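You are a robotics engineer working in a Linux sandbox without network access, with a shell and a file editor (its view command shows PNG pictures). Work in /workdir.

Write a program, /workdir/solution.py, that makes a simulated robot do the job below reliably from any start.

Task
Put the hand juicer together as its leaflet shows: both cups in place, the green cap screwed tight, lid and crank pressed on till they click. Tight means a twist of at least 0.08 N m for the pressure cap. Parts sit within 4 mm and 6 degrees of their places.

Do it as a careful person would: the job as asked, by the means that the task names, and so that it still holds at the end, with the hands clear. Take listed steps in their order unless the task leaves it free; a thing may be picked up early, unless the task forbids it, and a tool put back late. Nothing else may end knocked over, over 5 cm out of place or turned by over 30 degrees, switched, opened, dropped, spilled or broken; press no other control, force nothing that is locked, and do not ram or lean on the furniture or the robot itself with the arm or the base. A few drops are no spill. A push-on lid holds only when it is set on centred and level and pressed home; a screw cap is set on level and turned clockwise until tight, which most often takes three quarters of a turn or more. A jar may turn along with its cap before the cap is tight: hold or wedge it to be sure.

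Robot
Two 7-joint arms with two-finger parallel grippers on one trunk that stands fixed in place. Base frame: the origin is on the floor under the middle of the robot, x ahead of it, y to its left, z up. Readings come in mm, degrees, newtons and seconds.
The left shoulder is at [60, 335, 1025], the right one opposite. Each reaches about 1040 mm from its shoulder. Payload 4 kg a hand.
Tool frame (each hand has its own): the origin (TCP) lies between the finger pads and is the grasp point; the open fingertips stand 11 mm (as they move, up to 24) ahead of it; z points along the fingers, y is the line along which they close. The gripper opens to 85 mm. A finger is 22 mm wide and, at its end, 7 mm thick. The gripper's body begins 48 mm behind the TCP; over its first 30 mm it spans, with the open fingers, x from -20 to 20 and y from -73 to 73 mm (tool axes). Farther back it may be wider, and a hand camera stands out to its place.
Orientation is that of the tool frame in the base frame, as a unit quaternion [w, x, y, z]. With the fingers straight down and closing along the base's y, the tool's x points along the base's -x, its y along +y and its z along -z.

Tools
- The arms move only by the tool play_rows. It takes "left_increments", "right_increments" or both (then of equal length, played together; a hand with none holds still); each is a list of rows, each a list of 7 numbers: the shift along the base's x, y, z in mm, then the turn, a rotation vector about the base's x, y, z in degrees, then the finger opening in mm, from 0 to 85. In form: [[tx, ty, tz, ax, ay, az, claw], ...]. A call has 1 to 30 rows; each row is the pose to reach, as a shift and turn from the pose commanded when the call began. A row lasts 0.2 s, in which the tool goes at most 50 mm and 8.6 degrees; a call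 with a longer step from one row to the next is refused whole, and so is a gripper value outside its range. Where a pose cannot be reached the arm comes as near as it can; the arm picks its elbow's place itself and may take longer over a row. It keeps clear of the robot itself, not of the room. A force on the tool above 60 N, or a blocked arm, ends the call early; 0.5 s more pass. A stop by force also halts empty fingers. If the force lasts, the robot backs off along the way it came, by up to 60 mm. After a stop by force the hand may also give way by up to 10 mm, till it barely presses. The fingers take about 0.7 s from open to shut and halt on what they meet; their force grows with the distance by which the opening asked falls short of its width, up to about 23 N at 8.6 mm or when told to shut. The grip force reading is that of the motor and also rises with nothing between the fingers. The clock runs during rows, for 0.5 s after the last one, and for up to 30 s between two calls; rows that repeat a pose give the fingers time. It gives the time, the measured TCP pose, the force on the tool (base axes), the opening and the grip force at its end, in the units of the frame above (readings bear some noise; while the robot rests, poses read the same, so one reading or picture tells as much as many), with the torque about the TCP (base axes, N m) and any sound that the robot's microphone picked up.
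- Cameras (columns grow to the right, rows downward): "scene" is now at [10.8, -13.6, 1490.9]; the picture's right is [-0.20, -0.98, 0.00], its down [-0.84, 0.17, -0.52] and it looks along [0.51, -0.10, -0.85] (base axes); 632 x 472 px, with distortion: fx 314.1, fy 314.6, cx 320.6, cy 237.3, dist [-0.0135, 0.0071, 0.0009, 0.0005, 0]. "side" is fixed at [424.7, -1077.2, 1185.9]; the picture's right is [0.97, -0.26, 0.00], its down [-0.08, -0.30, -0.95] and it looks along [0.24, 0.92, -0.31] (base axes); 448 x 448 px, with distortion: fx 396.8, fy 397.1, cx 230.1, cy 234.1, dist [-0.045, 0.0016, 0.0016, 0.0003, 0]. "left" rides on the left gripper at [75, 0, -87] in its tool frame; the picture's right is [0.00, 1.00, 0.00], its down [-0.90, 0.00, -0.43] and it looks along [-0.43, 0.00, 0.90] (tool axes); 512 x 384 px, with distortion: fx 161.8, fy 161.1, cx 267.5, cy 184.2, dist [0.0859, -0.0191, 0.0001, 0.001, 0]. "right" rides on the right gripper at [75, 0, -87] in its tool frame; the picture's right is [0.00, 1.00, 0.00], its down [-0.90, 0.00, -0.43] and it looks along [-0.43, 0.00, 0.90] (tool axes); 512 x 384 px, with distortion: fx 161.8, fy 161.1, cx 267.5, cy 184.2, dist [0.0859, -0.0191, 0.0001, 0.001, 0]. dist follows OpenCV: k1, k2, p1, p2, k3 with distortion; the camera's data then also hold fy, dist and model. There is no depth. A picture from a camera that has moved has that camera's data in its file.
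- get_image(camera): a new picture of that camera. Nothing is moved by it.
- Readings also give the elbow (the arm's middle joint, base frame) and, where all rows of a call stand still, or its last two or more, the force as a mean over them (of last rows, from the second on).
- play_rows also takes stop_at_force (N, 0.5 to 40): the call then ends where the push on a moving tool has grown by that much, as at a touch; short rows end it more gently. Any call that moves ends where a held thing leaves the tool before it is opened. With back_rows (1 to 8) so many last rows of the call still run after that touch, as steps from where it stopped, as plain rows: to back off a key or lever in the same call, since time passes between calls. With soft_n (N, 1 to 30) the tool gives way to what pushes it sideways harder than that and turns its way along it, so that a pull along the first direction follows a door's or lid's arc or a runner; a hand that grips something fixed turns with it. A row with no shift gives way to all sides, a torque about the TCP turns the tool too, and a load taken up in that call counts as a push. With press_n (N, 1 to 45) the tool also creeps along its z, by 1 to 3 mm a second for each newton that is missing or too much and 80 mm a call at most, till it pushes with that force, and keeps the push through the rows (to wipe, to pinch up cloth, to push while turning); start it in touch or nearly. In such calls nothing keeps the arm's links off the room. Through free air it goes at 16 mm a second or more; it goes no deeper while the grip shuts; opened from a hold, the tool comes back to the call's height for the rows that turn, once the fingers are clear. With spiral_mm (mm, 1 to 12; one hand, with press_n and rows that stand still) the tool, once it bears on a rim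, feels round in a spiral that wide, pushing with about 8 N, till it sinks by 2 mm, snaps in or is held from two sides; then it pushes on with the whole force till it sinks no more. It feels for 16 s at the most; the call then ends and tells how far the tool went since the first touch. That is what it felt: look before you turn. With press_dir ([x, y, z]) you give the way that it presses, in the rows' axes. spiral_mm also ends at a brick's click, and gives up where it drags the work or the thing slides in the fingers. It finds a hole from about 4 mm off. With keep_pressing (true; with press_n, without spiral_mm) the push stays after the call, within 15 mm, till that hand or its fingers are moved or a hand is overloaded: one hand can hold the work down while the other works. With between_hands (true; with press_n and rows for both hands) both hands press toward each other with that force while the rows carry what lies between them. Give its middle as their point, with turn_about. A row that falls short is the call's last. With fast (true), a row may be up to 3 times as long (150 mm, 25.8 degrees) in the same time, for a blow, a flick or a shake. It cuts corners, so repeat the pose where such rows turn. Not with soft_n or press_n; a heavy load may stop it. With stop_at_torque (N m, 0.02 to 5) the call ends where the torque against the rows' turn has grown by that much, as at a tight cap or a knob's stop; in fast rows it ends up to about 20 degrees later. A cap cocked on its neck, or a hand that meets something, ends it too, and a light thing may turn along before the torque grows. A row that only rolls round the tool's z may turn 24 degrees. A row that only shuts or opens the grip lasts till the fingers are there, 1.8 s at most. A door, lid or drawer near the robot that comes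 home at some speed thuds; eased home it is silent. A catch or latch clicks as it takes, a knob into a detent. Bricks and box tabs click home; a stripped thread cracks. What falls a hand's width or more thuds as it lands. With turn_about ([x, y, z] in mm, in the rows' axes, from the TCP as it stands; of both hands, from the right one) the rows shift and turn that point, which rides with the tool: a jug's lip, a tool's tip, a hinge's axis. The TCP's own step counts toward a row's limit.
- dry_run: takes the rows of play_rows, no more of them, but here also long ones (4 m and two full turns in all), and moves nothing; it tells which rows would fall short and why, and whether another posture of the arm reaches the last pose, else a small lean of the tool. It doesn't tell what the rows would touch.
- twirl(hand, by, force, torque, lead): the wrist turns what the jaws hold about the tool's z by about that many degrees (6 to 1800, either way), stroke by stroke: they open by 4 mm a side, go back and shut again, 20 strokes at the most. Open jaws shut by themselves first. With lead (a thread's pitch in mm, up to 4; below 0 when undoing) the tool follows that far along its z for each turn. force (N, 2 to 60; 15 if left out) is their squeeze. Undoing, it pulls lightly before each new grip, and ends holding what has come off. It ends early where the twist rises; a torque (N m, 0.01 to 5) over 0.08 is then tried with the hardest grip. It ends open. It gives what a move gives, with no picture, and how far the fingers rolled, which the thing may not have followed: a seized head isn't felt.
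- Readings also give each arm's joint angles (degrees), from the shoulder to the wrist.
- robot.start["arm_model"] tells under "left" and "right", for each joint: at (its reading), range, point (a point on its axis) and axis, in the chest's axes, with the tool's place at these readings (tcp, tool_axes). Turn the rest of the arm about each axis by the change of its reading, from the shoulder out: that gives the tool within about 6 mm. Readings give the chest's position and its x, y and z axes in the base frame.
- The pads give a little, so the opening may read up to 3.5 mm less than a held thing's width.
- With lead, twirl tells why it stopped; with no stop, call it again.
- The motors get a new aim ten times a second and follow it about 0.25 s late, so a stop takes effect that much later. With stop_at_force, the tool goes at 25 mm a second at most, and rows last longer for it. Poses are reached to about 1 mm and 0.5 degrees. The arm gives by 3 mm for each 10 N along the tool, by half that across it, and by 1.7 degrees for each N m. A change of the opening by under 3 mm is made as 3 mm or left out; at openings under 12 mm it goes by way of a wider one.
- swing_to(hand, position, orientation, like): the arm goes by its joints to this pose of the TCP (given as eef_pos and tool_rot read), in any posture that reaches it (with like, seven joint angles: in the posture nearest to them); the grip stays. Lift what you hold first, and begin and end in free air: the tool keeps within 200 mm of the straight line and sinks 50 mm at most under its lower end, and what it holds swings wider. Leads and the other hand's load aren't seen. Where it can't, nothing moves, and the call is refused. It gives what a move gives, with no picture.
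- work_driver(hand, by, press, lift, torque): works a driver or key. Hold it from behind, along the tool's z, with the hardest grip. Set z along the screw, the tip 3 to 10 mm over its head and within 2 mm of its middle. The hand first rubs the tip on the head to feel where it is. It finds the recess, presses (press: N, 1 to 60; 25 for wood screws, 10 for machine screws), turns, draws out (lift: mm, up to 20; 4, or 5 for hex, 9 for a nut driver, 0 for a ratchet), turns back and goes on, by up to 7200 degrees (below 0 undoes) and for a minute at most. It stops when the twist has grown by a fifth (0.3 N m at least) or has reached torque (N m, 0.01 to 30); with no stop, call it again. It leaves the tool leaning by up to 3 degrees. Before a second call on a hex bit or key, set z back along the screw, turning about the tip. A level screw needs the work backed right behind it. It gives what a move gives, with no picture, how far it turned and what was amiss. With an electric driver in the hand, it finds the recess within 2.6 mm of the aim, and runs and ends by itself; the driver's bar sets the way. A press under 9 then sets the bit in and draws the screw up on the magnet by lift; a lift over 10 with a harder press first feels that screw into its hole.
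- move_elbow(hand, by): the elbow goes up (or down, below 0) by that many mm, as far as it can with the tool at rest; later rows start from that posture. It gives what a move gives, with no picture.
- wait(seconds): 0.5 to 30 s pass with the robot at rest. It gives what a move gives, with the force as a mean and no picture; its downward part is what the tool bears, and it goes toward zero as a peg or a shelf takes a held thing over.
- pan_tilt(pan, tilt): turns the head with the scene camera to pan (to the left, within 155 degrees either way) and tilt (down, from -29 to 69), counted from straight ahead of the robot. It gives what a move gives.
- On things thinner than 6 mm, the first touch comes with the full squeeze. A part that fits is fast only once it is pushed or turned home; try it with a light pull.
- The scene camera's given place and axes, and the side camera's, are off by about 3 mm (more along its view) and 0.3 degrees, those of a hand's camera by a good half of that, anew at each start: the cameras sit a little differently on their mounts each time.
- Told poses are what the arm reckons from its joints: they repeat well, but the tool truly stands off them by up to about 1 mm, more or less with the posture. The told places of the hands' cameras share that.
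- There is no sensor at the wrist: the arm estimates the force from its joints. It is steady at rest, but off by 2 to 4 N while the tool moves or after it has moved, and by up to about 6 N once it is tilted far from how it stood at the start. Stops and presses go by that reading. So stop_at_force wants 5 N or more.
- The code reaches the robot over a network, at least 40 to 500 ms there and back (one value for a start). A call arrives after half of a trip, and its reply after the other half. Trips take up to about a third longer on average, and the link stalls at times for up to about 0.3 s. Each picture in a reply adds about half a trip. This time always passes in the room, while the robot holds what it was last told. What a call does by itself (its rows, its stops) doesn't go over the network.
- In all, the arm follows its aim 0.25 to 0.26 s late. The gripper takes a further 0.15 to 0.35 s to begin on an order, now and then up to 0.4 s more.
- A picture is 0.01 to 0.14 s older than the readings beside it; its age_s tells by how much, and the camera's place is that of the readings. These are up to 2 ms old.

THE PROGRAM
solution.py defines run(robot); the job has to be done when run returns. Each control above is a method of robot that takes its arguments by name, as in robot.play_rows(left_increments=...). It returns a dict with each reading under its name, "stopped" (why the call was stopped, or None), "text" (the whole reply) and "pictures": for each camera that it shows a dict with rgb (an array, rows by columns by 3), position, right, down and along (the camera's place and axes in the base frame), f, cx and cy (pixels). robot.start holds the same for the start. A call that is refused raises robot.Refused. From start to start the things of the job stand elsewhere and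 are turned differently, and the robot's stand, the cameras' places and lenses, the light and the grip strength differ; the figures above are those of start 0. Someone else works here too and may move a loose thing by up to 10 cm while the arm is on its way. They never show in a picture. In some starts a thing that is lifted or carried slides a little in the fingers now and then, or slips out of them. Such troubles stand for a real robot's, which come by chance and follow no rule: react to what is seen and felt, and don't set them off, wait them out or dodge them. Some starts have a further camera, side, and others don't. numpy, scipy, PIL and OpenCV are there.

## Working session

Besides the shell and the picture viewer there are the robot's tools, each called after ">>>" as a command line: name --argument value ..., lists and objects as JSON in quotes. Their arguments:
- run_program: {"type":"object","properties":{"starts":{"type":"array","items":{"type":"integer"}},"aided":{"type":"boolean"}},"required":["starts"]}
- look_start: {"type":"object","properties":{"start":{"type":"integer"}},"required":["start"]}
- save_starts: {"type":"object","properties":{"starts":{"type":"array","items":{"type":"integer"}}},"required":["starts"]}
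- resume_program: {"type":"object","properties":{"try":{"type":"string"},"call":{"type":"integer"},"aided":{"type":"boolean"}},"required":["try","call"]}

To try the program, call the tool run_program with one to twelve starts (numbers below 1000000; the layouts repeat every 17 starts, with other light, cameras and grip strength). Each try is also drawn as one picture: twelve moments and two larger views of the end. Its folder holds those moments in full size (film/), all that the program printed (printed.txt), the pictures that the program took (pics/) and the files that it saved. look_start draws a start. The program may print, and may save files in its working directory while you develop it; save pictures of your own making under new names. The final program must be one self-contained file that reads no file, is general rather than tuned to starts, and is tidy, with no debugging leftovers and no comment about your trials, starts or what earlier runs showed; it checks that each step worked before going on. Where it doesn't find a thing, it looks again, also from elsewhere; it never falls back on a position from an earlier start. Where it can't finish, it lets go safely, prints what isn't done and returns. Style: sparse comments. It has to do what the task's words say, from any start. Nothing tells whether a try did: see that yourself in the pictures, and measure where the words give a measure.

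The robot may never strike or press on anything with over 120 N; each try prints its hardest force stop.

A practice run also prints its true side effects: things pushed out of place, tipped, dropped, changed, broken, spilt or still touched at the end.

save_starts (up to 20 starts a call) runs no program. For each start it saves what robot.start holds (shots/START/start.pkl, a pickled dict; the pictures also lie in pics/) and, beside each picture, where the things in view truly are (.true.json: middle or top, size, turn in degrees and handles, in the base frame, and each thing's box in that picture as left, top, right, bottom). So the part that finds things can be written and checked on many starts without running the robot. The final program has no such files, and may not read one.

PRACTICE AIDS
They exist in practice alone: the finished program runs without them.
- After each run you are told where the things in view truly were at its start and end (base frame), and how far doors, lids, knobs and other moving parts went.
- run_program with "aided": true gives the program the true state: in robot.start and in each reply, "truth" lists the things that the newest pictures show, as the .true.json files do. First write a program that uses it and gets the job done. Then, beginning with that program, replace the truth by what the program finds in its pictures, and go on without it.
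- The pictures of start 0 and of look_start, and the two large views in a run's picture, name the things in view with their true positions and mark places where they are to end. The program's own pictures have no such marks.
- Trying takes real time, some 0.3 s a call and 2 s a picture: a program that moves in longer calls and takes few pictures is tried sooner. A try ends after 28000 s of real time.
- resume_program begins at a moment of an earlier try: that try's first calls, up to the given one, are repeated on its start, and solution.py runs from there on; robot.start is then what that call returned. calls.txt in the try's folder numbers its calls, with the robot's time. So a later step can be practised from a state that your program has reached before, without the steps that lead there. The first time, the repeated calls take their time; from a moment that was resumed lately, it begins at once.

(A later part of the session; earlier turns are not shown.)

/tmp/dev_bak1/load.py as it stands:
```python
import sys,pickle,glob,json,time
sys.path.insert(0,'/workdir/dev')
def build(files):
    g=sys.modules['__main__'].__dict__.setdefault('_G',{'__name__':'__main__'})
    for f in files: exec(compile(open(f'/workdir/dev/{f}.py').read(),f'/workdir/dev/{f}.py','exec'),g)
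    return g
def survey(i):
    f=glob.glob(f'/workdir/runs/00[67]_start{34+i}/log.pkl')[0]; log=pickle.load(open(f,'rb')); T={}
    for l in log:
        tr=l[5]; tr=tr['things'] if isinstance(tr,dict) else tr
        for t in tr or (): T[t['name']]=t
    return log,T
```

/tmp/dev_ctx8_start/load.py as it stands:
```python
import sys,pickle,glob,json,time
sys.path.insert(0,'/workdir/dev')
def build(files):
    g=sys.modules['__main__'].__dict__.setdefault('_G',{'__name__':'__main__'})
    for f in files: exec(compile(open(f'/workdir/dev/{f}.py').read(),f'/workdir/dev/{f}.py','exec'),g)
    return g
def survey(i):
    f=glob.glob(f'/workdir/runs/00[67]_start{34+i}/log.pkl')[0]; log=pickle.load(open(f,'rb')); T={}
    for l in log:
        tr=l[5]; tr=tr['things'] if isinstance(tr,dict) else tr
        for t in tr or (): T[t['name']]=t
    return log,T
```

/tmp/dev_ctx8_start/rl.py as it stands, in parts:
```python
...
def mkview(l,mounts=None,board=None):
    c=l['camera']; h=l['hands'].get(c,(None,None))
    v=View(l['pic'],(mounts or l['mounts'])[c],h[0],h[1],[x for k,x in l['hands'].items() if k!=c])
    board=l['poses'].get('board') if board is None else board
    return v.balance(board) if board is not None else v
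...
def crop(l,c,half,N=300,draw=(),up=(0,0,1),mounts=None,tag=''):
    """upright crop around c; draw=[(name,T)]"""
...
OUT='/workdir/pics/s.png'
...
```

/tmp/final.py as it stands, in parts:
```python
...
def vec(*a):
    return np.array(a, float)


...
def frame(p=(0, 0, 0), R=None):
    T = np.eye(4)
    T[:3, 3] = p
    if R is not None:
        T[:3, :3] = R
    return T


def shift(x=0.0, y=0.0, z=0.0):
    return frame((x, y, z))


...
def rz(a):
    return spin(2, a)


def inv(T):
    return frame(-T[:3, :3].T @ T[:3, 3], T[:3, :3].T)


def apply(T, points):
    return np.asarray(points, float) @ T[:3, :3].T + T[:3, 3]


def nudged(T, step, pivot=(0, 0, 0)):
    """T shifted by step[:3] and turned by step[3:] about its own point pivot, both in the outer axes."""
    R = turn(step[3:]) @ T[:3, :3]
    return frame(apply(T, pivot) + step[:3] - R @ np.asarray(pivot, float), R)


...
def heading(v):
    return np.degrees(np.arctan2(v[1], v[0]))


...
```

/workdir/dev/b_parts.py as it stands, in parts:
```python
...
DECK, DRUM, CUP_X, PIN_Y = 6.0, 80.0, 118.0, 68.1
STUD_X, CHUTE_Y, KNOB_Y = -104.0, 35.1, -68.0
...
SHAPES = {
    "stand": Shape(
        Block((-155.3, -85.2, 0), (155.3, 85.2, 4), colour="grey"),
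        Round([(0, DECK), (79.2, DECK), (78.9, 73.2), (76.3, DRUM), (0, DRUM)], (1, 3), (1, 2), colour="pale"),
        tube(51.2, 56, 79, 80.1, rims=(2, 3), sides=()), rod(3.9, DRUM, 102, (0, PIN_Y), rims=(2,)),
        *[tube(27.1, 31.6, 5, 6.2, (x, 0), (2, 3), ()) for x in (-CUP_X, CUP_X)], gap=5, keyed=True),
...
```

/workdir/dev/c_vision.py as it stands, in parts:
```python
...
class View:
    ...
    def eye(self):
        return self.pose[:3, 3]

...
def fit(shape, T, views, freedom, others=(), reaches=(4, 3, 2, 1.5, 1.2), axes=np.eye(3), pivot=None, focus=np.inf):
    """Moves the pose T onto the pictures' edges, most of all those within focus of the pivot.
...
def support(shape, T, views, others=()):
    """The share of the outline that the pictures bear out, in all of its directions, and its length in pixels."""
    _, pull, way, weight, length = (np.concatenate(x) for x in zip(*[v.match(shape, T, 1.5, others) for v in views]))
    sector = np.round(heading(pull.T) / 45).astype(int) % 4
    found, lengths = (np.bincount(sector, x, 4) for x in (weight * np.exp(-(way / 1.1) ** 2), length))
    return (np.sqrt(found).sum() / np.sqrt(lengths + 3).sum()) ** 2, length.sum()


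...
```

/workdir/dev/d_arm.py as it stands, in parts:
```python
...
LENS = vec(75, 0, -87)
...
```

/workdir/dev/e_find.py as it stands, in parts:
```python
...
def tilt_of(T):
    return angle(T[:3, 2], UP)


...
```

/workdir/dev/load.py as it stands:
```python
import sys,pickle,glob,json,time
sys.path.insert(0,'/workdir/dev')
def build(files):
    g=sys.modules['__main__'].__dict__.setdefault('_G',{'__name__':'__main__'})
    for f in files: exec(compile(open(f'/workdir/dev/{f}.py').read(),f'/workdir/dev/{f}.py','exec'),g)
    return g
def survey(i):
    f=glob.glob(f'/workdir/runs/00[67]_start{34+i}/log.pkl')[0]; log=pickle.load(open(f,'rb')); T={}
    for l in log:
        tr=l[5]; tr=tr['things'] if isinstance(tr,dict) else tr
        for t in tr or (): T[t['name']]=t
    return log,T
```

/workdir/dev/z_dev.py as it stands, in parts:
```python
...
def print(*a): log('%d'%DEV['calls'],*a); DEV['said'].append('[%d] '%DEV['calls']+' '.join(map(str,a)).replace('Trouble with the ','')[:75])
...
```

```bash
cd /workdir; cp final_v2.py solution.py; ls runs/048_start294/pics | tr '\n' ' ' | cut -c1-2500; echo; cat runs/048_start294/pics/$(ls runs/048_start294/pics | grep json | sed -n 40p); echo; cat dev/rl.py; head -c 600 runs/048_start294/calls.txt
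```

```text
000_left.json 000_left.png 000_right.json 000_right.png 000_scene.json 000_scene.png 000_side.json 000_side.png 004_scene.json 004_scene.png 006_left.json 006_left.png 007_right.json 007_right.png 010_left.json 010_left.png 011_right.json 011_right.png 013_left.json 013_left.png 014_right.json 014_right.png 017_left.json 017_left.png 018_right.json 018_right.png 020_left.json 020_left.png 021_right.json 021_right.png 023_left.json 023_left.png 025_right.json 025_right.png 033_left.json 033_left.png 036_left.json 036_left.png 041_left.json 041_left.png 048_left.json 048_left.png 058_left.json 058_left.png 059_right.json 059_right.png 065_left.json 065_left.png 066_right.json 066_right.png 076_right.json 076_right.png 080_right.json 080_right.png 085_right.json 085_right.png 091_right.json 091_right.png 098_right.json 098_right.png 099_left.json 099_left.png 105_right.json 105_right.png 106_left.json 106_left.png 113_left.json 113_left.png 116_left.json 116_left.png 122_left.json 122_left.png 128_left.json 128_left.png 136_left.json 136_left.png 137_right.json 137_right.png 144_left.json 144_left.png 145_right.json 145_right.png 152_left.json 152_left.png 155_left.json 155_left.png 159_left.json 159_left.png 165_left.json 165_left.png 173_left.json 173_left.png 174_right.json 174_right.png 179_left.json 179_left.png 180_right.json 180_right.png 267_right.json 267_right.png 271_right.json 271_right.png 286_right.json 286_right.png 289_right.json 289_right.png 305_right.json 305_right.png 308_right.json 308_right.png 324_right.json 324_right.png 327_right.json 327_right.png 343_right.json 343_right.png 347_right.json 347_right.png 350_right.json 350_right.png 353_right.json 353_right.png 365_right.json 365_right.png 368_right.json 368_right.png 379_left.json 379_left.png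 382_left.json 382_left.png 390_right.json 390_right.png 395_right.json 395_right.png 402_right.json 402_right.png 403_left.json 403_left.png 409_right.json 409_right.png 410_left.json 410_left.png 422_right.json 422_right.png 423_left.json 423_left.png 432_right.json 432_right.png 435_right.json 435_right.png 439_right.json 439_right.png 444_right.json 444_right.png 450_right.json 450_right.png 451_left.json 451_left.png 458_right.json 458_right.png 459_left.json 459_left.png 466_right.json 466_right.png 469_right.json 469_right.png 474_right.json 474_right.png 480_right.json 480_right.png 487_right.json 487_right.png 488_left.json 488_left.png 494_right.json 494_right.png 495_left.json 495_le

{"position": [693.5, -75.2, 1046.4], "right": [-0.4976, -0.8673, 0.0028], "down": [-0.8246, 0.4741, 0.3088], "along": [-0.2692, 0.1513, -0.9511], "f": 161.8, "cx": 267.5, "cy": 184.2, "fy": 161.1, "dist": [0.0859, -0.0191, 0.0001, 0.001, 0], "model": "radial", "age_s": 0.073}
"""helpers to reload a run's log"""
import os; os.environ['OMP_NUM_THREADS']=os.environ['OPENBLAS_NUM_THREADS']='1'
from load import *
G=build(['a_geom','b_hand','b_parts','c_vision','d_arm','e_find','f_plan','g_job']); globals().update({k:v for k,v in G.items() if k!='__name__'})
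cv2.setNumThreads(1)
from view import sheet,label,virt,proj
TN={'bowl':'juicer bowl','lid':'juicer lid','seal':'seal ring','cap':'pressure cap','stand':'juicer stand','board':'juicer board','leaflet':'juicer leaflet'}
def rlog(run):
    L=pickle.load(open(glob.glob(f'/workdir/runs/{run}*/log.pkl')[0],'rb'))
    for l in L: l['pic']['rgb']=cv2.imdecode(l['pic']['rgb'],1)
    return L
def mkview(l,mounts=None,board=None):
    c=l['camera']; h=l['hands'].get(c,(None,None))
    v=View(l['pic'],(mounts or l['mounts'])[c],h[0],h[1],[x for k,x in l['hands'].items() if k!=c])
    board=l['poses'].get('board') if board is None else board
    return v.balance(board) if board is not None else v
def boxmid(k): h=SHAPES[k].hull; return (h.min(0)+h.max(0))/2
def tru(l,k): return l['truth'].get(TN.get(k,k))
def crop(l,c,half,N=300,draw=(),up=(0,0,1),mounts=None,tag=''):
    """upright crop around c; draw=[(name,T)]"""
    P=dict(l['pic']); v=mkview(l,mounts); Q=v.pose
    P.update(position=Q[:3,3],right=Q[:3,0],down=Q[:3,1],along=Q[:3,2],cx=P['cx']-.5,cy=P['cy']-.5)
    a=unit(vec(*c)-Q[:3,3]); up=vec(*up)
    if abs(a@up)>.97: up=vec(1,0,0)
    W=virt(P,c,half,N,up); im=W['rgb'].copy()
    for (n,T),col in zip(draw,itertools.cycle([(0,255,255),(255,0,255),(255,255,0)])):
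        p=SHAPES[n].edges(apply(inv(T),v.eye))[0]
        for u in proj(W,apply(T,p)):
            if abs(u).max()<5000: cv2.circle(im,(int(u[0]*16),int(u[1]*16)),12,col,-1,cv2.LINE_AA,4)
    return label(im,'%d %s %s'%(l['call'],l['camera'][0],tag))
OUT='/workdir/pics/s.png'
def tpose(l,k):
    t=tru(l,k); R=rz(t['yaw']); return frame(vec(*t['centre'])-apply(R,boxmid(k)*vec(1,1,0))-UP*(t['centre'][2]-t['foot_top_z'][0]))@R
1 5.5 s play_rows
2 6.7 s pan_tilt
3 6.8 s get_image
4 10.3 s play_rows
5 10.5 s get_image
6 10.8 s get_image
7 13.0 s play_rows
8 13.2 s get_image
9 13.5 s get_image
10 15.3 s play_rows
11 15.5 s get_image
12 15.8 s get_image
13 18.0 s play_rows
14 18.2 s get_image
15 18.5 s get_image
16 20.2 s play_rows
17 20.4 s get_image
18 20.7 s get_image
19 22.9 s play_rows
20 23.1 s get_image
21 23.3 s get_image
22 26.6 s play_rows
23 29.3 s swing_to
24 32.1 s swing_to
25 55.4 s dry_run
26 57.6 s play_rows
27 57.8 s get_image
28 58.1 s dry_run
29 59.8 s play_rows
30 60.0 s get_image
31 60.8 s dry_run
3
```

```bash
cd /workdir/dev; cat c_vision.py
```

```text
# ---------------------------------------------------------------- pictures

def above(x, limit, width):
    return 0.5 + 0.5 * np.tanh((x - limit) / (2 * width))


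# Functions of log red/green, log green/blue and log brightness, each relative to the board.
COLOURS = {
    "green": lambda a, b, v: above(-a, 0.2, 0.04) * above(b - a, 0.25, 0.05),
    "orange": lambda a, b, v: above(a + b + 0.45 * v, 0.2, 0.06),
    "brown": lambda a, b, v: above(a - b, 0.03, 0.04) * above(a, 0.07, 0.04) * above(-v, 0.35, 0.1),
    "black": lambda a, b, v: above(-a - b - 0.15 * v, 0.0, 0.05) * above(-v, 0.45, 0.12),
    "steel": lambda a, b, v: above(-a - b, 0.0, 0.07) * above(-v, 0.0, 0.15),
    "grey": lambda a, b, v: above(-a - b, 0.15, 0.05),
    "pale": lambda a, b, v: above(-a - b, 0.15, 0.05) * above(v, -0.2, 0.1),
    "clear": lambda a, b, v: np.clip(0.5 - a - b, 0, 1) * above(v, -0.9, 0.1),
}


class View:
    """One picture with its camera. mount is the camera's offset from its told place; hand is the tool that bears it."""

    def __init__(self, picture, mount, hand=None, opening=85.0, strangers=()):
        axes = np.array([picture[k] for k in ("right", "down", "along")], float).T
        self.told = frame(picture["position"], Rotation.from_matrix(axes).as_matrix())
        self.mount, self.hand = mount, hand
        self.focal = vec(picture["f"], picture.get("fy", picture["f"]))
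        self.centre = vec(picture["cx"], picture["cy"]) - 0.5
        self.dist = picture.get("dist", np.zeros(5))
        rgb = cv2.GaussianBlur(np.asarray(picture["rgb"], np.float32), (0, 0), 0.6)
        gx, gy = (cv2.Scharr(rgb, -1, *d, scale=1 / 32) for d in ((1, 0), (0, 1)))
        self.gradients = [np.round(g * 128).astype(np.int16) for g in (gx, gy)]
        self.grain = 1.5 + float(np.median(norm(gx)))
        self.free = np.zeros(rgb.shape[:2], np.float32)
        self.free[2:-2, 2:-2] = 1
        if hand is not None:
            self.mask(hand, hand_pieces(opening)[:-3])
        for T, width in strangers:
            self.mask(T, hand_pieces(width))
        xx, xy, yy = ((a * b).sum(2) for a, b in ((gx, gx), (gx, gy), (gy, gy)))
        ways = np.dstack([xx - yy, 2 * xy]) * (self.free / (xx + yy + (3 * self.grain) ** 2))[..., None]
        self.ways = cv2.GaussianBlur(ways, (0, 0), 1.2)
        self.tones, self.likes = np.log(rgb + 8), {}

    def balance(self, board):
        """Takes the board's wood as the measure of colour and brightness."""
        grid = np.mgrid[-400:400:40j, -160:160:16j, 12:12:1j].reshape(3, -1).T
        uv = self.project(apply(board, grid))
        tones = sample(self.tones, uv[sample(self.free, uv) > 0.99])
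        wood = tones[(tones[:, 0] - tones[:, 2] > 0.25) & (tones[:, 0] - tones[:, 1] < 0.33)]
        if len(wood) < 20:
            wood = tones if len(tones) else self.tones.reshape(-1, 3)
        self.tones -= np.median(wood, 0)
        return self

    def like(self, colour):
        if colour not in self.likes:
            r, g, b = cv2.split(self.tones)
            latest = list(self.likes.items())[-1:]
            self.likes = dict(latest + [(colour, COLOURS[colour](r - g, g - b, g) * self.free)])
        return self.likes[colour]

    def paint(self, mask, points):
        uv = self.project(points)
        uv = uv[uv[:, 0] > -1e4]
        if len(uv):
            cv2.fillConvexPoly(mask, cv2.convexHull(np.round(uv).astype(np.int32)), 1)

    @property
    def pose(self):
        return self.told @ self.mount

    @property
    def eye(self):
        return self.pose[:3, 3]

    def mask(self, T, pieces):
        """Leaves out the pixels that these pieces of a hand at T cover."""
        hidden = np.zeros(self.free.shape, np.uint8)
        for piece in pieces:
            self.paint(hidden, apply(T, filled(piece)))
        self.free[cv2.dilate(hidden, np.ones((3, 3), np.uint8)) > 0] = 0

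    def shifted(self, by):
        view = copy.copy(self)
        view.told = frame(by) @ self.told
        return view

    def shows(self, point, others=()):
        return sample(self.free, self.project(point[None]))[0] > 0.5 and not covered(point[None], self.eye, others)[0]

    def unmasked(self):
        view = copy.copy(self)
        view.free = np.ones_like(self.free)
        return view

    def project(self, points):
        P = self.pose
        c = (points - P[:3, 3]) @ P[:3, :3]
        x, y = c[..., 0] / np.maximum(c[..., 2], 1), c[..., 1] / np.maximum(c[..., 2], 1)
        k1, k2, p1, p2, k3 = self.dist
        r2 = x * x + y * y
        q = np.minimum(r2, 3.6)
        k = 1 + q * (k1 + q * (k2 + q * k3))
        uv = np.stack([x * k + 2 * p1 * x * y + p2 * (r2 + 2 * x * x),
                       y * k + 2 * p2 * x * y + p1 * (r2 + 2 * y * y)], -1) * self.focal + self.centre
        uv[r2 > 9] = -2e4
        return uv

    def slopes(self, points):
        """Pixels, and how they move per mm along each axis."""
        uv = self.project(points + np.vstack([np.zeros(3), np.eye(3)])[:, None])
        return uv[0], (uv[1:] - uv[0]).transpose(1, 2, 0)

    def outline(self, shape, T, others=()):
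        """The shape's edge points that show: places, pixels, pixel normals, pixel slopes, pixel lengths."""
        p, tangent, out = shape.edges(apply(inv(T), self.eye))
        p, tangent, out = apply(T, p), tangent @ T[:3, :3].T, out @ T[:3, :3].T
        uv, J = self.slopes(p)
        seen = sample(self.free, uv) > 0.99
        seen[seen] = ~covered(p[seen] + 0.5 * out[seen], self.eye, others)
        along = np.einsum("nij,nj->ni", J[seen], tangent[seen])
        return p[seen], uv[seen], unit(along[:, ::-1] * vec(1, -1)), J[seen], norm(along) * shape.gap

    def match(self, shape, T, reach, others=()):
        """For each edge point: its place, pixels per mm across the edge, the way to the picture's edge, a weight."""
        p, uv, n, J, length = self.outline(shape, T, others)
        if len(p) < 4:
            return np.zeros((0, 3)), np.zeros((0, 3)), np.zeros(0), np.zeros(0), np.zeros(0)
        offsets = np.arange(-np.ceil(reach) - 0.5, np.ceil(reach) + 0.6, 0.5)
        at = uv[:, None] + offsets[:, None] * n[:, None]
        gx, gy = (sample(g, at) / np.float32(128) for g in self.gradients)
        nx, ny = n[:, 0, None, None], n[:, 1, None, None]
        across = norm(gx * nx + gy * ny)
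        clean = np.maximum(across ** 2 - 3 * norm(gy * nx - gx * ny) ** 2, 0) * (sample(self.free, at) > 0.99)
        strength = (clean / (across ** 2 + (1.5 * self.grain) ** 2))[:, 1:-1]
        before, here, after = across[:, :-2], across[:, 1:-1], across[:, 2:]
        strength *= (here >= before) & (here > after)
        best = np.argmax(strength * here ** 0.25 * np.exp(-(offsets[1:-1] / reach) ** 2), 1)
        i = np.arange(len(p)), best
        fine = 0.25 * (after[i] - before[i]) / np.maximum(2 * here[i] - before[i] - after[i], 1e-6)
        length = np.minimum(length, 3.0)
        return p, np.einsum("ni,nij->nj", n, J), offsets[1:-1][best] + np.clip(fine, -0.3, 0.3), strength[i] * length, length


def sample(image, uv):
    flat = np.asarray(uv, np.float32).reshape(-1, 2)
    padded = np.zeros((len(flat) // 256 + 1, 256, 2), np.float32)
    padded.reshape(-1, 2)[:len(flat)] = flat
    found = cv2.remap(image, padded, None, cv2.INTER_LINEAR).reshape((-1,) + image.shape[2:])
    return found[:len(flat)].reshape(np.shape(uv)[:-1] + image.shape[2:])


def covered(points, eye, others):
    hit = np.zeros(len(points), bool)
    for shape, T in others:
        middle, ray = apply(T, shape.middle) - points, eye - points
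        t = np.clip((middle * ray).sum(1) / (ray * ray).sum(1), 0, 1)
        near = ~hit & (norm(middle - t[:, None] * ray) < shape.radius)
        if near.any():
            hit[near] = shape.hides(apply(inv(T), points[near]), apply(inv(T), eye))
    return hit


def lever(points, pull, pivot):
    return np.c_[pull, np.radians(np.cross(points - pivot, pull))]


def robust_step(A, way, weight, reach, so_far):
    step = np.zeros(len(so_far))
    for _ in range(4):
        w = weight / (1 + ((way - A @ step) / (0.3 * reach)) ** 2) / (1 + reach ** 2)
        step = np.linalg.solve((A.T * w) @ A + np.eye(len(step)), (A.T * w) @ way - so_far)
    return step


def fit(shape, T, views, freedom, others=(), reaches=(4, 3, 2, 1.5, 1.2), axes=np.eye(3), pivot=None, focus=np.inf):
    """Moves the pose T onto the pictures' edges, most of all those within focus of the pivot.

    freedom holds the likely errors along and about axes, in mm and degrees.
    """
    pivot = shape.middle if pivot is None else pivot
    basis = np.kron(np.eye(2), axes) * np.asarray(freedom, float)
    total = np.zeros(6)
    for reach in reaches:
        p, pull, way, weight, _ = (np.concatenate(x) for x in zip(*[v.match(shape, T, reach, others) for v in views]))
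        weight = weight / (1 + (norm(p - apply(T, pivot)) / focus) ** 4)
        step = robust_step(lever(p, pull, apply(T, pivot)) @ basis, way, weight, reach, total)
        T, total = nudged(T, basis @ step, pivot), total + step
    return T


def support(shape, T, views, others=()):
    """The share of the outline that the pictures bear out, in all of its directions, and its length in pixels."""
    _, pull, way, weight, length = (np.concatenate(x) for x in zip(*[v.match(shape, T, 1.5, others) for v in views]))
    sector = np.round(heading(pull.T) / 45).astype(int) % 4
    found, lengths = (np.bincount(sector, x, 4) for x in (weight * np.exp(-(way / 1.1) ** 2), length))
    return (np.sqrt(found).sum() / np.sqrt(lengths + 3).sum()) ** 2, length.sum()


def patches(shape, T, view, others):
    """Pixels and pixel slopes of the shape's coloured faces that show, by colour."""
    p, eye = shape.skin + 0.5 * shape.normals, apply(inv(T), view.eye)
    facing = np.flatnonzero(((shape.normals * unit(eye - p)).sum(1) > 0.3) & (shape.colours != ""))
    facing = facing[::len(facing) // 80 + 1]
    facing = facing[~shape.hides(p[facing], eye)]
    p = apply(T, p[facing])
    uv, J = view.slopes(p)
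    seen = (sample(view.free, uv) > 0.99) & ~covered(p, view.eye, others)
    colours = shape.colours[facing]
    return [(c, uv[seen & (colours == c)], J[seen & (colours == c)]) for c in sorted(set(colours[seen]))]


def colouring(shape, T, views, others=()):
    found = {}
    for view in views:
        for colour, uv, _ in patches(shape, T, view, others):
            found.setdefault(colour, []).extend(sample(view.like(colour), uv))
    return np.prod([np.mean(x) for x in found.values()]) ** (1 / len(found)) if found else 0.0


def scan(shape, T, views, others, radius, step, coloured=True, lifts=(0,)):
    """The best shift of the pose T, level or by one of the lifts, with its score."""
    ticks = np.arange(-radius, radius + 0.1, step)
    shifts = np.stack(np.meshgrid(ticks, ticks, lifts, indexing="ij"), -1).reshape(-1, 3).astype(np.float32)
    edge, count, tint, tinted = np.zeros(len(shifts)), 20, np.zeros(len(shifts)), 5

    def moved(uv, J):
        return np.float32(uv) + (shifts @ np.float32(J).reshape(-1, 3).T).reshape(len(shifts), -1, 2)

    for view in views:
        _, uv, n, J, _ = view.outline(shape, T, others)
        uv, n, J = (x[::len(n) // 90 + 1] for x in (uv, n, J))
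        doubled = np.c_[n[:, 0] ** 2 - n[:, 1] ** 2, 2 * n[:, 0] * n[:, 1]]
        edge += sample(view.ways, moved(uv, J)).reshape(len(shifts), -1) @ np.float32(doubled).ravel()
        count += len(uv)
        for colour, uv, J in patches(shape, T, view, others) if coloured else ():
            tint += sample(view.like(colour), moved(uv[::2], J[::2])).sum(1)
            tinted += len(uv[::2])
    score = edge / count * (0.3 + tint / tinted)
    return score.max(), shift(*shifts[score.argmax()]) @ T


def calibrate(views, shape, T, freedom, trust):
    """Corrects the cameras' mounts in place, from their own fingertips and from a shape that they all see."""
    mounts = list({id(v.mount): v.mount for v in views}.values())
    slack = vec(2, 2, 3, 0.2, 0.2, 0.2)
    scale = np.r_[freedom, np.tile(slack, len(mounts))]
    total = np.r_[np.zeros(6), np.concatenate([np.r_[m[:3, 3], turn_of(m[:3, :3])] / slack for m in mounts])]
    bare = {view: view.unmasked() for view in views if view.hand is not None}
    for reach in (3, 2, 1.5, 1.2, 1.2) if trust else (6, 5, 4, 3, 2):
        rows = []
        for view in views:
            column = 6 + 6 * [m is view.mount for m in mounts].index(True)
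            targets = [(view, shape, T, trust)] + ([(bare[view], PADS, view.hand, 1.0)] if view in bare else [])
            for seen_in, target, pose, share in targets:
                p, pull, way, weight, _ = seen_in.match(target, pose, reach)
                A = np.zeros((len(p), len(scale)))
                A[:, :6] = lever(p, pull, apply(T, shape.middle)) * (target is shape)
                A[:, column:column + 6] = -lever(p, pull, view.eye) @ np.kron(np.eye(2), view.pose[:3, :3])
                rows.append((A * scale, way, weight * share))
        step = robust_step(*(np.concatenate(x) for x in zip(*rows)), reach, total)
        total, change = total + step, (step * scale).reshape(-1, 6)
        T = nudged(T, change[0], shape.middle)
        for mount, d in zip(mounts, change[1:]):
            mount[:] = mount @ frame(d[:3], turn(d[3:]))
    return T
```

```bash
cd /workdir/dev; cat > t.py <<'E'
from rl import *
import json
D='/workdir/runs/048_start294/pics/'
def L(n):
    f=glob.glob(D+'%03d_*.png'%n)[0]; p=json.load(open(f[:-3]+'json')); p={k:(np.array(v) if isinstance(v,list) else v) for k,v in p.items()}
    p['rgb']=cv2.imread(f)[...,::-1].copy(); cam=f.split('_')[-1][:-4]
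    R=np.array([p[k] for k in('right','down','along')]).T; Rt=np.array([[0,1,0],[-.902,0,-.431],[-.431,0,.902]]).T
    Rb=Rotation.from_matrix(R@np.linalg.inv(Rt)).as_matrix(); H=frame(p['position']-Rb@LENS,Rb)
    return dict(call=n,camera=cam,pic=p,hands={cam:(H,85.)},mounts={c:np.eye(4) for c in('left','right','scene')},poses={})
if __name__=='__main__':
    B=shift(644,-48.5,832)@rz(-89.5)
    ims=[crop(L(n),(644,-48,865),150,320,draw=[('bowl',B)] if i>99 else []) for i,n in enumerate([267,271,286,289,305,308,324,327,343,347,379,382])]
    cv2.imwrite(OUT,np.vstack([np.hstack(ims[i:i+4]) for i in (0,4,8)])[...,::-1])
E
python3 t.py; cp t.py pl.py
```

```text
(no output)
```

View /workdir/pics/s.png

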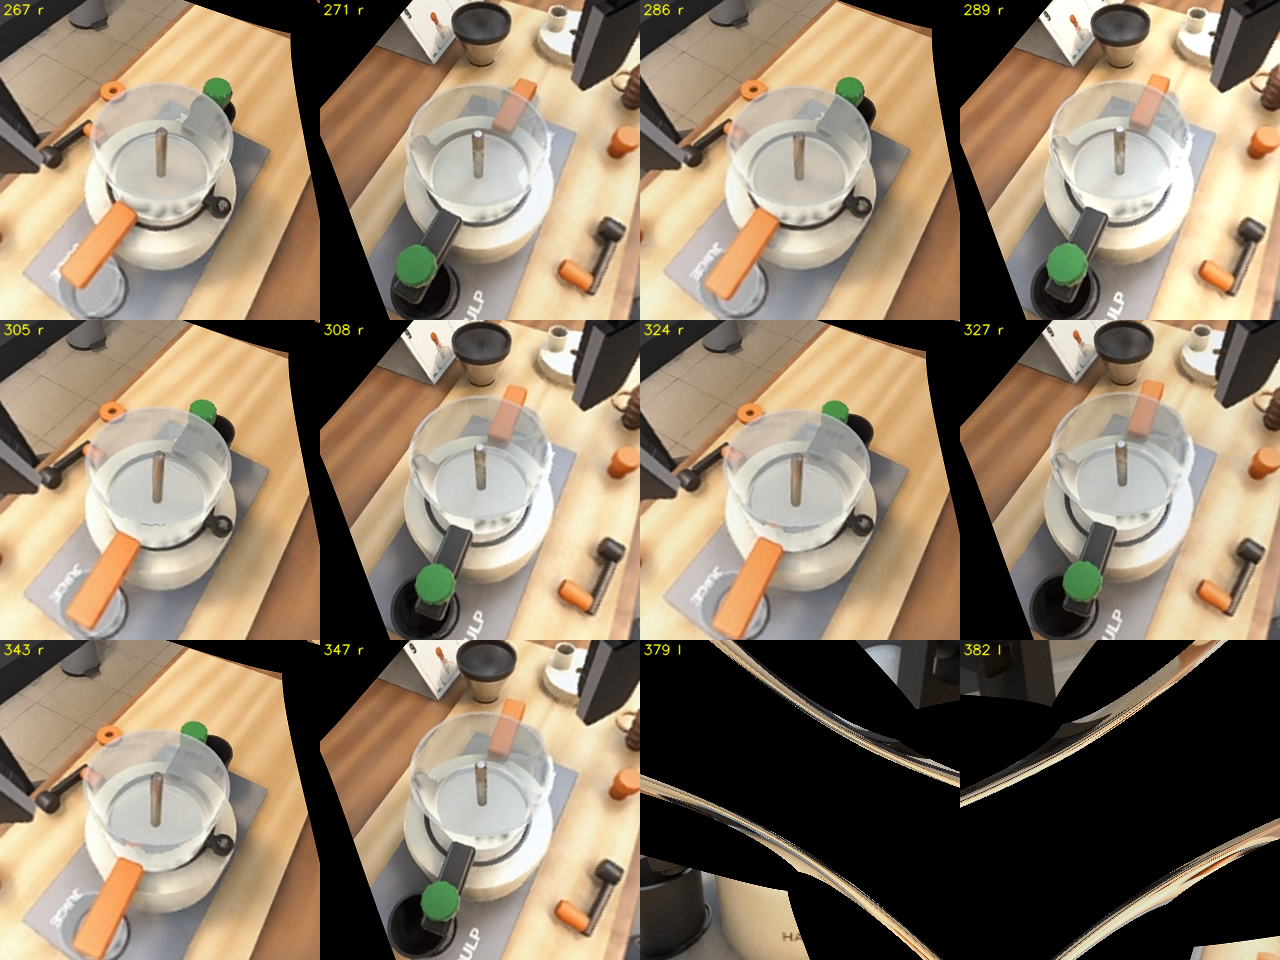

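```bash
cd /workdir/dev; cat > t.py <<'E'
from pl import *
S=shift(644,-48,752)@rz(-90)
fs=sorted(int(os.path.basename(f)[:3]) for f in glob.glob(D+'*_right.png')+glob.glob(D+'*_left.png'))
print(fs)
for pair in [(267,271),(286,289),(305,308),(324,327),(343,347),(350,353),(365,368)]:
    V=[mkview(L(n)) for n in pair]
    s=fit(SHAPES['stand'],S,V,(1.5,1.5,.15,0,0,0),[('bowl',0)][:0],(3,2,1.5,1.2))
    seat=s@shift(z=80)
    r=[]
    for a in range(-18,19,3):
        P=fit(SHAPES['bowl'],nudged(seat,np.r_[0,0,0,0,0,a],vec(0,PIN_Y,0)),V,(3,3,2,2,2,3))
        r.append((support(SHAPES['bowl'],P,V)[0],a,P))
    sc,a,P=max(r,key=lambda t:t[0]); off=inv(seat)@P
    print(pair,'stand',s[:2,3].round(1),'score %.2f'%sc,'off',off[:3,3].round(1),'yaw %.1f tilt %.1f'%(heading(off[:3,0]),tilt_of(off)),'pivot',(apply(off,vec(0,PIN_Y,0))-vec(0,PIN_Y,0)).round(1),'cap',(apply(off,vec(STUD_X,0,27))-vec(STUD_X,0,27)).round(1))
E
python3 t.py; sed -n 210,335p ../runs/048_start294/calls.txt | tr '\n' ';' | sed 's/ s / /g; s/play_rows/p/g'
```

```text
[0, 0, 6, 7, 10, 11, 13, 14, 17, 18, 20, 21, 23, 25, 33, 36, 41, 48, 58, 59, 65, 66, 76, 80, 85, 91, 98, 99, 105, 106, 113, 116, 122, 128, 136, 137, 144, 145, 152, 155, 159, 165, 173, 174, 179, 180, 267, 271, 286, 289, 305, 308, 324, 327, 343, 347, 350, 353, 365, 368, 379, 382, 390, 395, 402, 403, 409, 410, 422, 423, 432, 435, 439, 444, 450, 451, 458, 459, 466, 469, 474, 480, 487, 488, 494, 495, 501, 505, 509, 514, 520, 523, 526, 529, 532, 536, 540, 545, 551, 552, 559, 560, 572, 573, 579, 580, 587, 588, 594, 595, 602, 603, 610, 611, 615, 616, 622, 623, 633, 642, 645, 648, 651, 655, 660, 666, 667, 673, 674, 689, 692, 705, 708, 722, 725, 729, 734, 742, 743, 749, 750, 756, 760, 765, 770, 774, 782, 785, 789, 795, 801, 804, 807, 810, 813, 816, 820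, 825, 828, 836, 839, 845, 850, 855, 863, 866, 871, 876, 882, 883, 890, 891, 904, 908, 923, 927]
(267, 271) stand [645.5 -48.8] score 0.57 off [-2.2 -0.9 -0.2] yaw -1.3 tilt 0.1 pivot [-0.6 -0.9 -0.1] cap [-2.2  1.5 -0.3]
(286, 289) stand [645.6 -48.7] score 0.56 off [ 2.1 -0.3 -0.4] yaw 2.9 tilt 0.2 pivot [-1.4 -0.4 -0.2] cap [ 2.2 -5.6 -0.2]
(305, 308) stand [645.5 -48.6] score 0.56 off [6.5 0.1 1.8] yaw 6.0 tilt 2.6 pivot [-0.5 -0.3  1.6] cap [  6.  -10.7  -2.8]
(324, 327) stand [645.8 -48.7] score 0.54 off [10.5  0.6  2.5] yaw 8.9 tilt 3.2 pivot [-0.  -0.2  2.3] cap [ 10.5 -15.6  -3.3]
(343, 347) stand [645.9 -48.5] score 0.47 off [10.4  0.4  2.4] yaw 8.9 tilt 1.6 pivot [-0.1 -0.4  2. ] cap [ 10.9 -15.6  -0.4]
(350, 353) stand [645.7 -48.9] score 0.51 off [10.4  0.5  2.5] yaw 9.2 tilt 2.9 pivot [-0.5 -0.4  1.9] cap [ 10.5 -16.1  -2.8]
(365, 368) stand [645.6 -48.8] score 0.53 off [11.3  0.7  2.4] yaw 9.0 tilt 3.3 pivot [ 0.6 -0.1  2. ] cap [ 11.2 -15.7  -3.5]
210 363.2 p;211 364.2 p;212 365.1 p;213 366.6 p;214 367.8 p;215 369.5 p;216 370.6 p;217 371.4 p;218 372.9 p;219 374.1 p;220 375.8 p;221 376.8 p;222 377.7 p;223 379.8 p;224 381.6 p;225 384.4 move_elbow;226 385.5 p;227 389.3 p;228 392.1 swing_to;229 392.4 dry_run;230 395.0 p;231 395.2 get_image;232 395.6 dry_run;233 397.4 p;234 397.6 get_image;235 401.5 p;236 401.8 dry_run;237 402.8 p;238 406.6 p;239 407.9 p;240 410.8 p;241 413.2 p;242 414.6 p;243 416.4 p;244 417.5 p;245 420.7 p;246 421.0 dry_run;247 423.6 p;248 423.8 get_image;249 424.1 dry_run;250 426.1 p;251 426.4 get_image;252 430.2 p;253 430.4 dry_run;254 431.5 p;255 435.3 p;256 438.2 p;257 439.8 p;258 441.5 p;259 443.2 p;260 445.3 move_elbow;261 446.4 p;262 449.8 p;263 453.0 swing_to;264 453.2 dry_run;265 455.9 p;266 456.1 get_image;267 456.4 dry_run;268 458.4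 p;269 458.6 get_image;270 462.3 p;271 462.5 dry_run;272 463.6 p;273 466.8 p;274 469.5 p;275 471.4 p;276 473.1 p;277 474.7 p;278 476.9 move_elbow;279 478.0 p;280 481.2 p;281 484.5 swing_to;282 484.8 dry_run;283 487.6 p;284 487.7 get_image;285 488.1 dry_run;286 490.1 p;287 490.2 get_image;288 494.1 p;289 494.4 dry_run;290 495.4 p;291 498.6 p;292 501.2 p;293 502.9 p;294 504.6 p;295 506.4 p;296 508.6 move_elbow;297 509.7 p;298 513.6 p;299 517.2 swing_to;300 517.4 dry_run;301 520.1 p;302 520.4 get_image;303 520.7 dry_run;304 522.6 p;305 522.7 get_image;306 523.5 dry_run;307 525.5 p;308 525.7 get_image;309 526.0 dry_run;310 528.0 p;311 528.2 get_image;312 531.9 p;313 534.2 swing_to;314 534.5 dry_run;315 535.5 p;316 538.7 p;317 541.4 p;318 542.6 p;319 545.6 p;320 545.9 dry_run;321 548.7 p;322 548.8 get_image;323 549.2 dry_run;324 551.2 p;325 551.4 get_image;326 555.3 p;327 555.5 dry_run;328 556.6 p;329 559.8 p;330 562.5 p;331 565.1 move_elbow;332 565.4 dry_run;333 566.5 p;334 568.4 p;335 569.8 p;
```

```bash
cd /workdir/runs; grep -h "true? bowl" 04[1345]_*/notes.txt 049_*/notes.txt -H | sed 's/_start/ /; s/\/notes.txt:/ /' | awk '{printf "%s %s %s %s %s; ", ($2!=p?"\n"$2:""), $3,$7,$8,$NF; p=$2}' | grep -E ";.*;.*;" | cut -c1-260
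```

```text
200 244 yaw=-1.43 aside=0.32 -0.4;  503 yaw=-1.75 aside=2.02 0.3;  518 yaw=-0.87 aside=1.75 0.2; 
202 239 yaw=-1.16 aside=0.36 0.3;  534 yaw=-1.33 aside=1.84 0.1;  556 yaw=-0.01 aside=1.26 -0.6; 
208 231 yaw=-1.89 aside=1.23 -0.2;  534 yaw=-2.11 aside=2.66 -0.5;  549 yaw=-0.60 aside=1.07 0.0; 
218 337 yaw=-2.68 aside=2.36 -0.4;  352 yaw=-0.91 aside=0.65 0.4;  626 yaw=-0.05 aside=1.09 0.3; 
219 241 yaw=-2.55 aside=2.36 -0.1;  256 yaw=-0.70 aside=0.33 -0.3;  511 yaw=-0.24 aside=1.02 0.2; 
220 248 yaw=-0.80 aside=0.39 0.0;  502 yaw=-0.14 aside=1.83 0.7;  517 yaw=0.51 aside=1.50 0.3; 
225 246 yaw=-2.51 aside=2.23 0.2;  261 yaw=-0.26 aside=0.83 -0.6;  581 yaw=-0.36 aside=0.62 0.3; 
226 241 yaw=-2.19 aside=2.18 0.3;  260 yaw=-0.13 aside=0.20 0.3;  533 yaw=0.30 aside=0.78 -0.2; 
229 309 yaw=-2.98 aside=2.58 -0.5;  324 yaw=-0.22 aside=0.88 0.3;  586 yaw=-0.17 aside=1.01 0.3; 
231 242 yaw=-2.08 aside=2.25 0.3;  259 yaw=-0.95 aside=0.60 0.4;  543 yaw=-0.52 aside=1.03 -0.2; 
233 275 yaw=-2.44 aside=2.43 0.1;  293 yaw=-0.28 aside=0.61 0.2;  579 yaw=-0.64 aside=0.44 -0.1; 
235 393 yaw=-2.14 aside=2.26 0.2;  408 yaw=-0.42 aside=0.97 -0.1;  681 yaw=0.06 aside=0.88 0.4; 
236 235 yaw=-2.27 aside=2.01 0.2;  250 yaw=-0.37 aside=0.58 0.1;  548 yaw=-1.96 aside=1.94 0.5;  571 yaw=-1.85 aside=1.58 -1.4; 
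238 239 yaw=-2.88 aside=2.21 -0.3;  258 yaw=-0.99 aside=0.75 -0.4;  536 yaw=-1.35 aside=1.60 0.2; 
240 229 yaw=-2.45 aside=2.24 0.2;  246 yaw=-0.27 aside=0.14 0.4;  526 yaw=1.77 aside=1.40 0.4; 
242 251 yaw=-1.83 aside=2.07 -0.1;  266 yaw=0.33 aside=0.81 0.1;  621 yaw=1.46 aside=2.76 0.2;  636 yaw=0.05 aside=1.54 -0.2; 
247 243 yaw=-1.14 aside=1.44 0.2;  558 yaw=1.64 aside=2.41 -0.0;  575 yaw=-0.02 aside=0.79 0.3; 
249 250 yaw=-0.10 aside=0.79 0.4;  531 yaw=-1.60 aside=2.70 -0.1;  548 yaw=-0.24 aside=1.32 0.2; 
250 268 yaw=2.01 aside=1.85 0.5;  286 yaw=0.52 aside=0.41 -0.0;  548 yaw=0.68 aside=1.80 0.1;  569 yaw=0.42 aside=1.34 -0.1; 
251 278 yaw=0.76 aside=1.63 -0.1;  542 yaw=1.71 aside=1.89 -0.2;  557 yaw=-0.43 aside=0.46 -0.3; 
252 352 yaw=-1.82 aside=1.99 0.5;  367 yaw=-0.30 aside=0.96 0.0;  647 yaw=0.05 aside=1.29 0.4; 
253 270 yaw=-1.18 aside=0.63 0.2;  285 yaw=-0.55 aside=0.58 -0.1;  566 yaw=-0.58 aside=1.17 -0.2; 
254 254 yaw=-0.69 aside=0.62 0.1;  568 yaw=-0.24 aside=2.12 0.6;  583 yaw=0.03 aside=1.53 -0.2; 
255 234 yaw=-2.32 aside=2.17 0.2;  251 yaw=-0.62 aside=0.69 -0.1;  686 yaw=-0.59 aside=1.47 -0.0; 
256 237 yaw=-1.82 aside=1.53 -0.3;  257 yaw=-0.15 aside=0.42 0.3;  652 yaw=-0.59 aside=0.66 -0.1; 
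259 234 yaw=-0.39 aside=0.89 0.3;  552 yaw=-1.58 aside=2.46 0.1;  567 yaw=-0.07 aside=0.68 -0.4; 
260 237 yaw=-2.34 aside=2.65 0.2;  254 yaw=-0.28 aside=0.46 0.3;  529 yaw=0.27 aside=1.31 -0.2; 
299 245 yaw=-1.94 aside=1.44 0.4;  262 yaw=-0.49 aside=0.76 -0.2;  576 yaw=-0.06 aside=0.14 0.3; 
301 262 yaw=-1.32 aside=1.41 0.2;  282 yaw=-0.02 aside=0.59 0.5;  726 yaw=-0.41 aside=1.24 0.1; 
302 267 yaw=-1.19 aside=0.65 -0.1;  283 yaw=-0.41 aside=0.43 -0.3;  619 yaw=0.08 aside=0.16 0.2; 
303 345 yaw=-1.99 aside=2.03 0.4;  360 yaw=0.37 aside=0.87 -0.3;  638 yaw=0.39 aside=1.65 -0.3; 
304 248 yaw=-2.22 aside=2.41 0.1;  263 yaw=-0.44 aside=0.47 -0.1;  560 yaw=0.33 aside=0.97 -0.3; 
305 284 yaw=-2.13 aside=1.99 -0.4;  299 yaw=-0.36 aside=0.94 0.3;  666 yaw=-0.74 aside=1.55 -0.0; 
```

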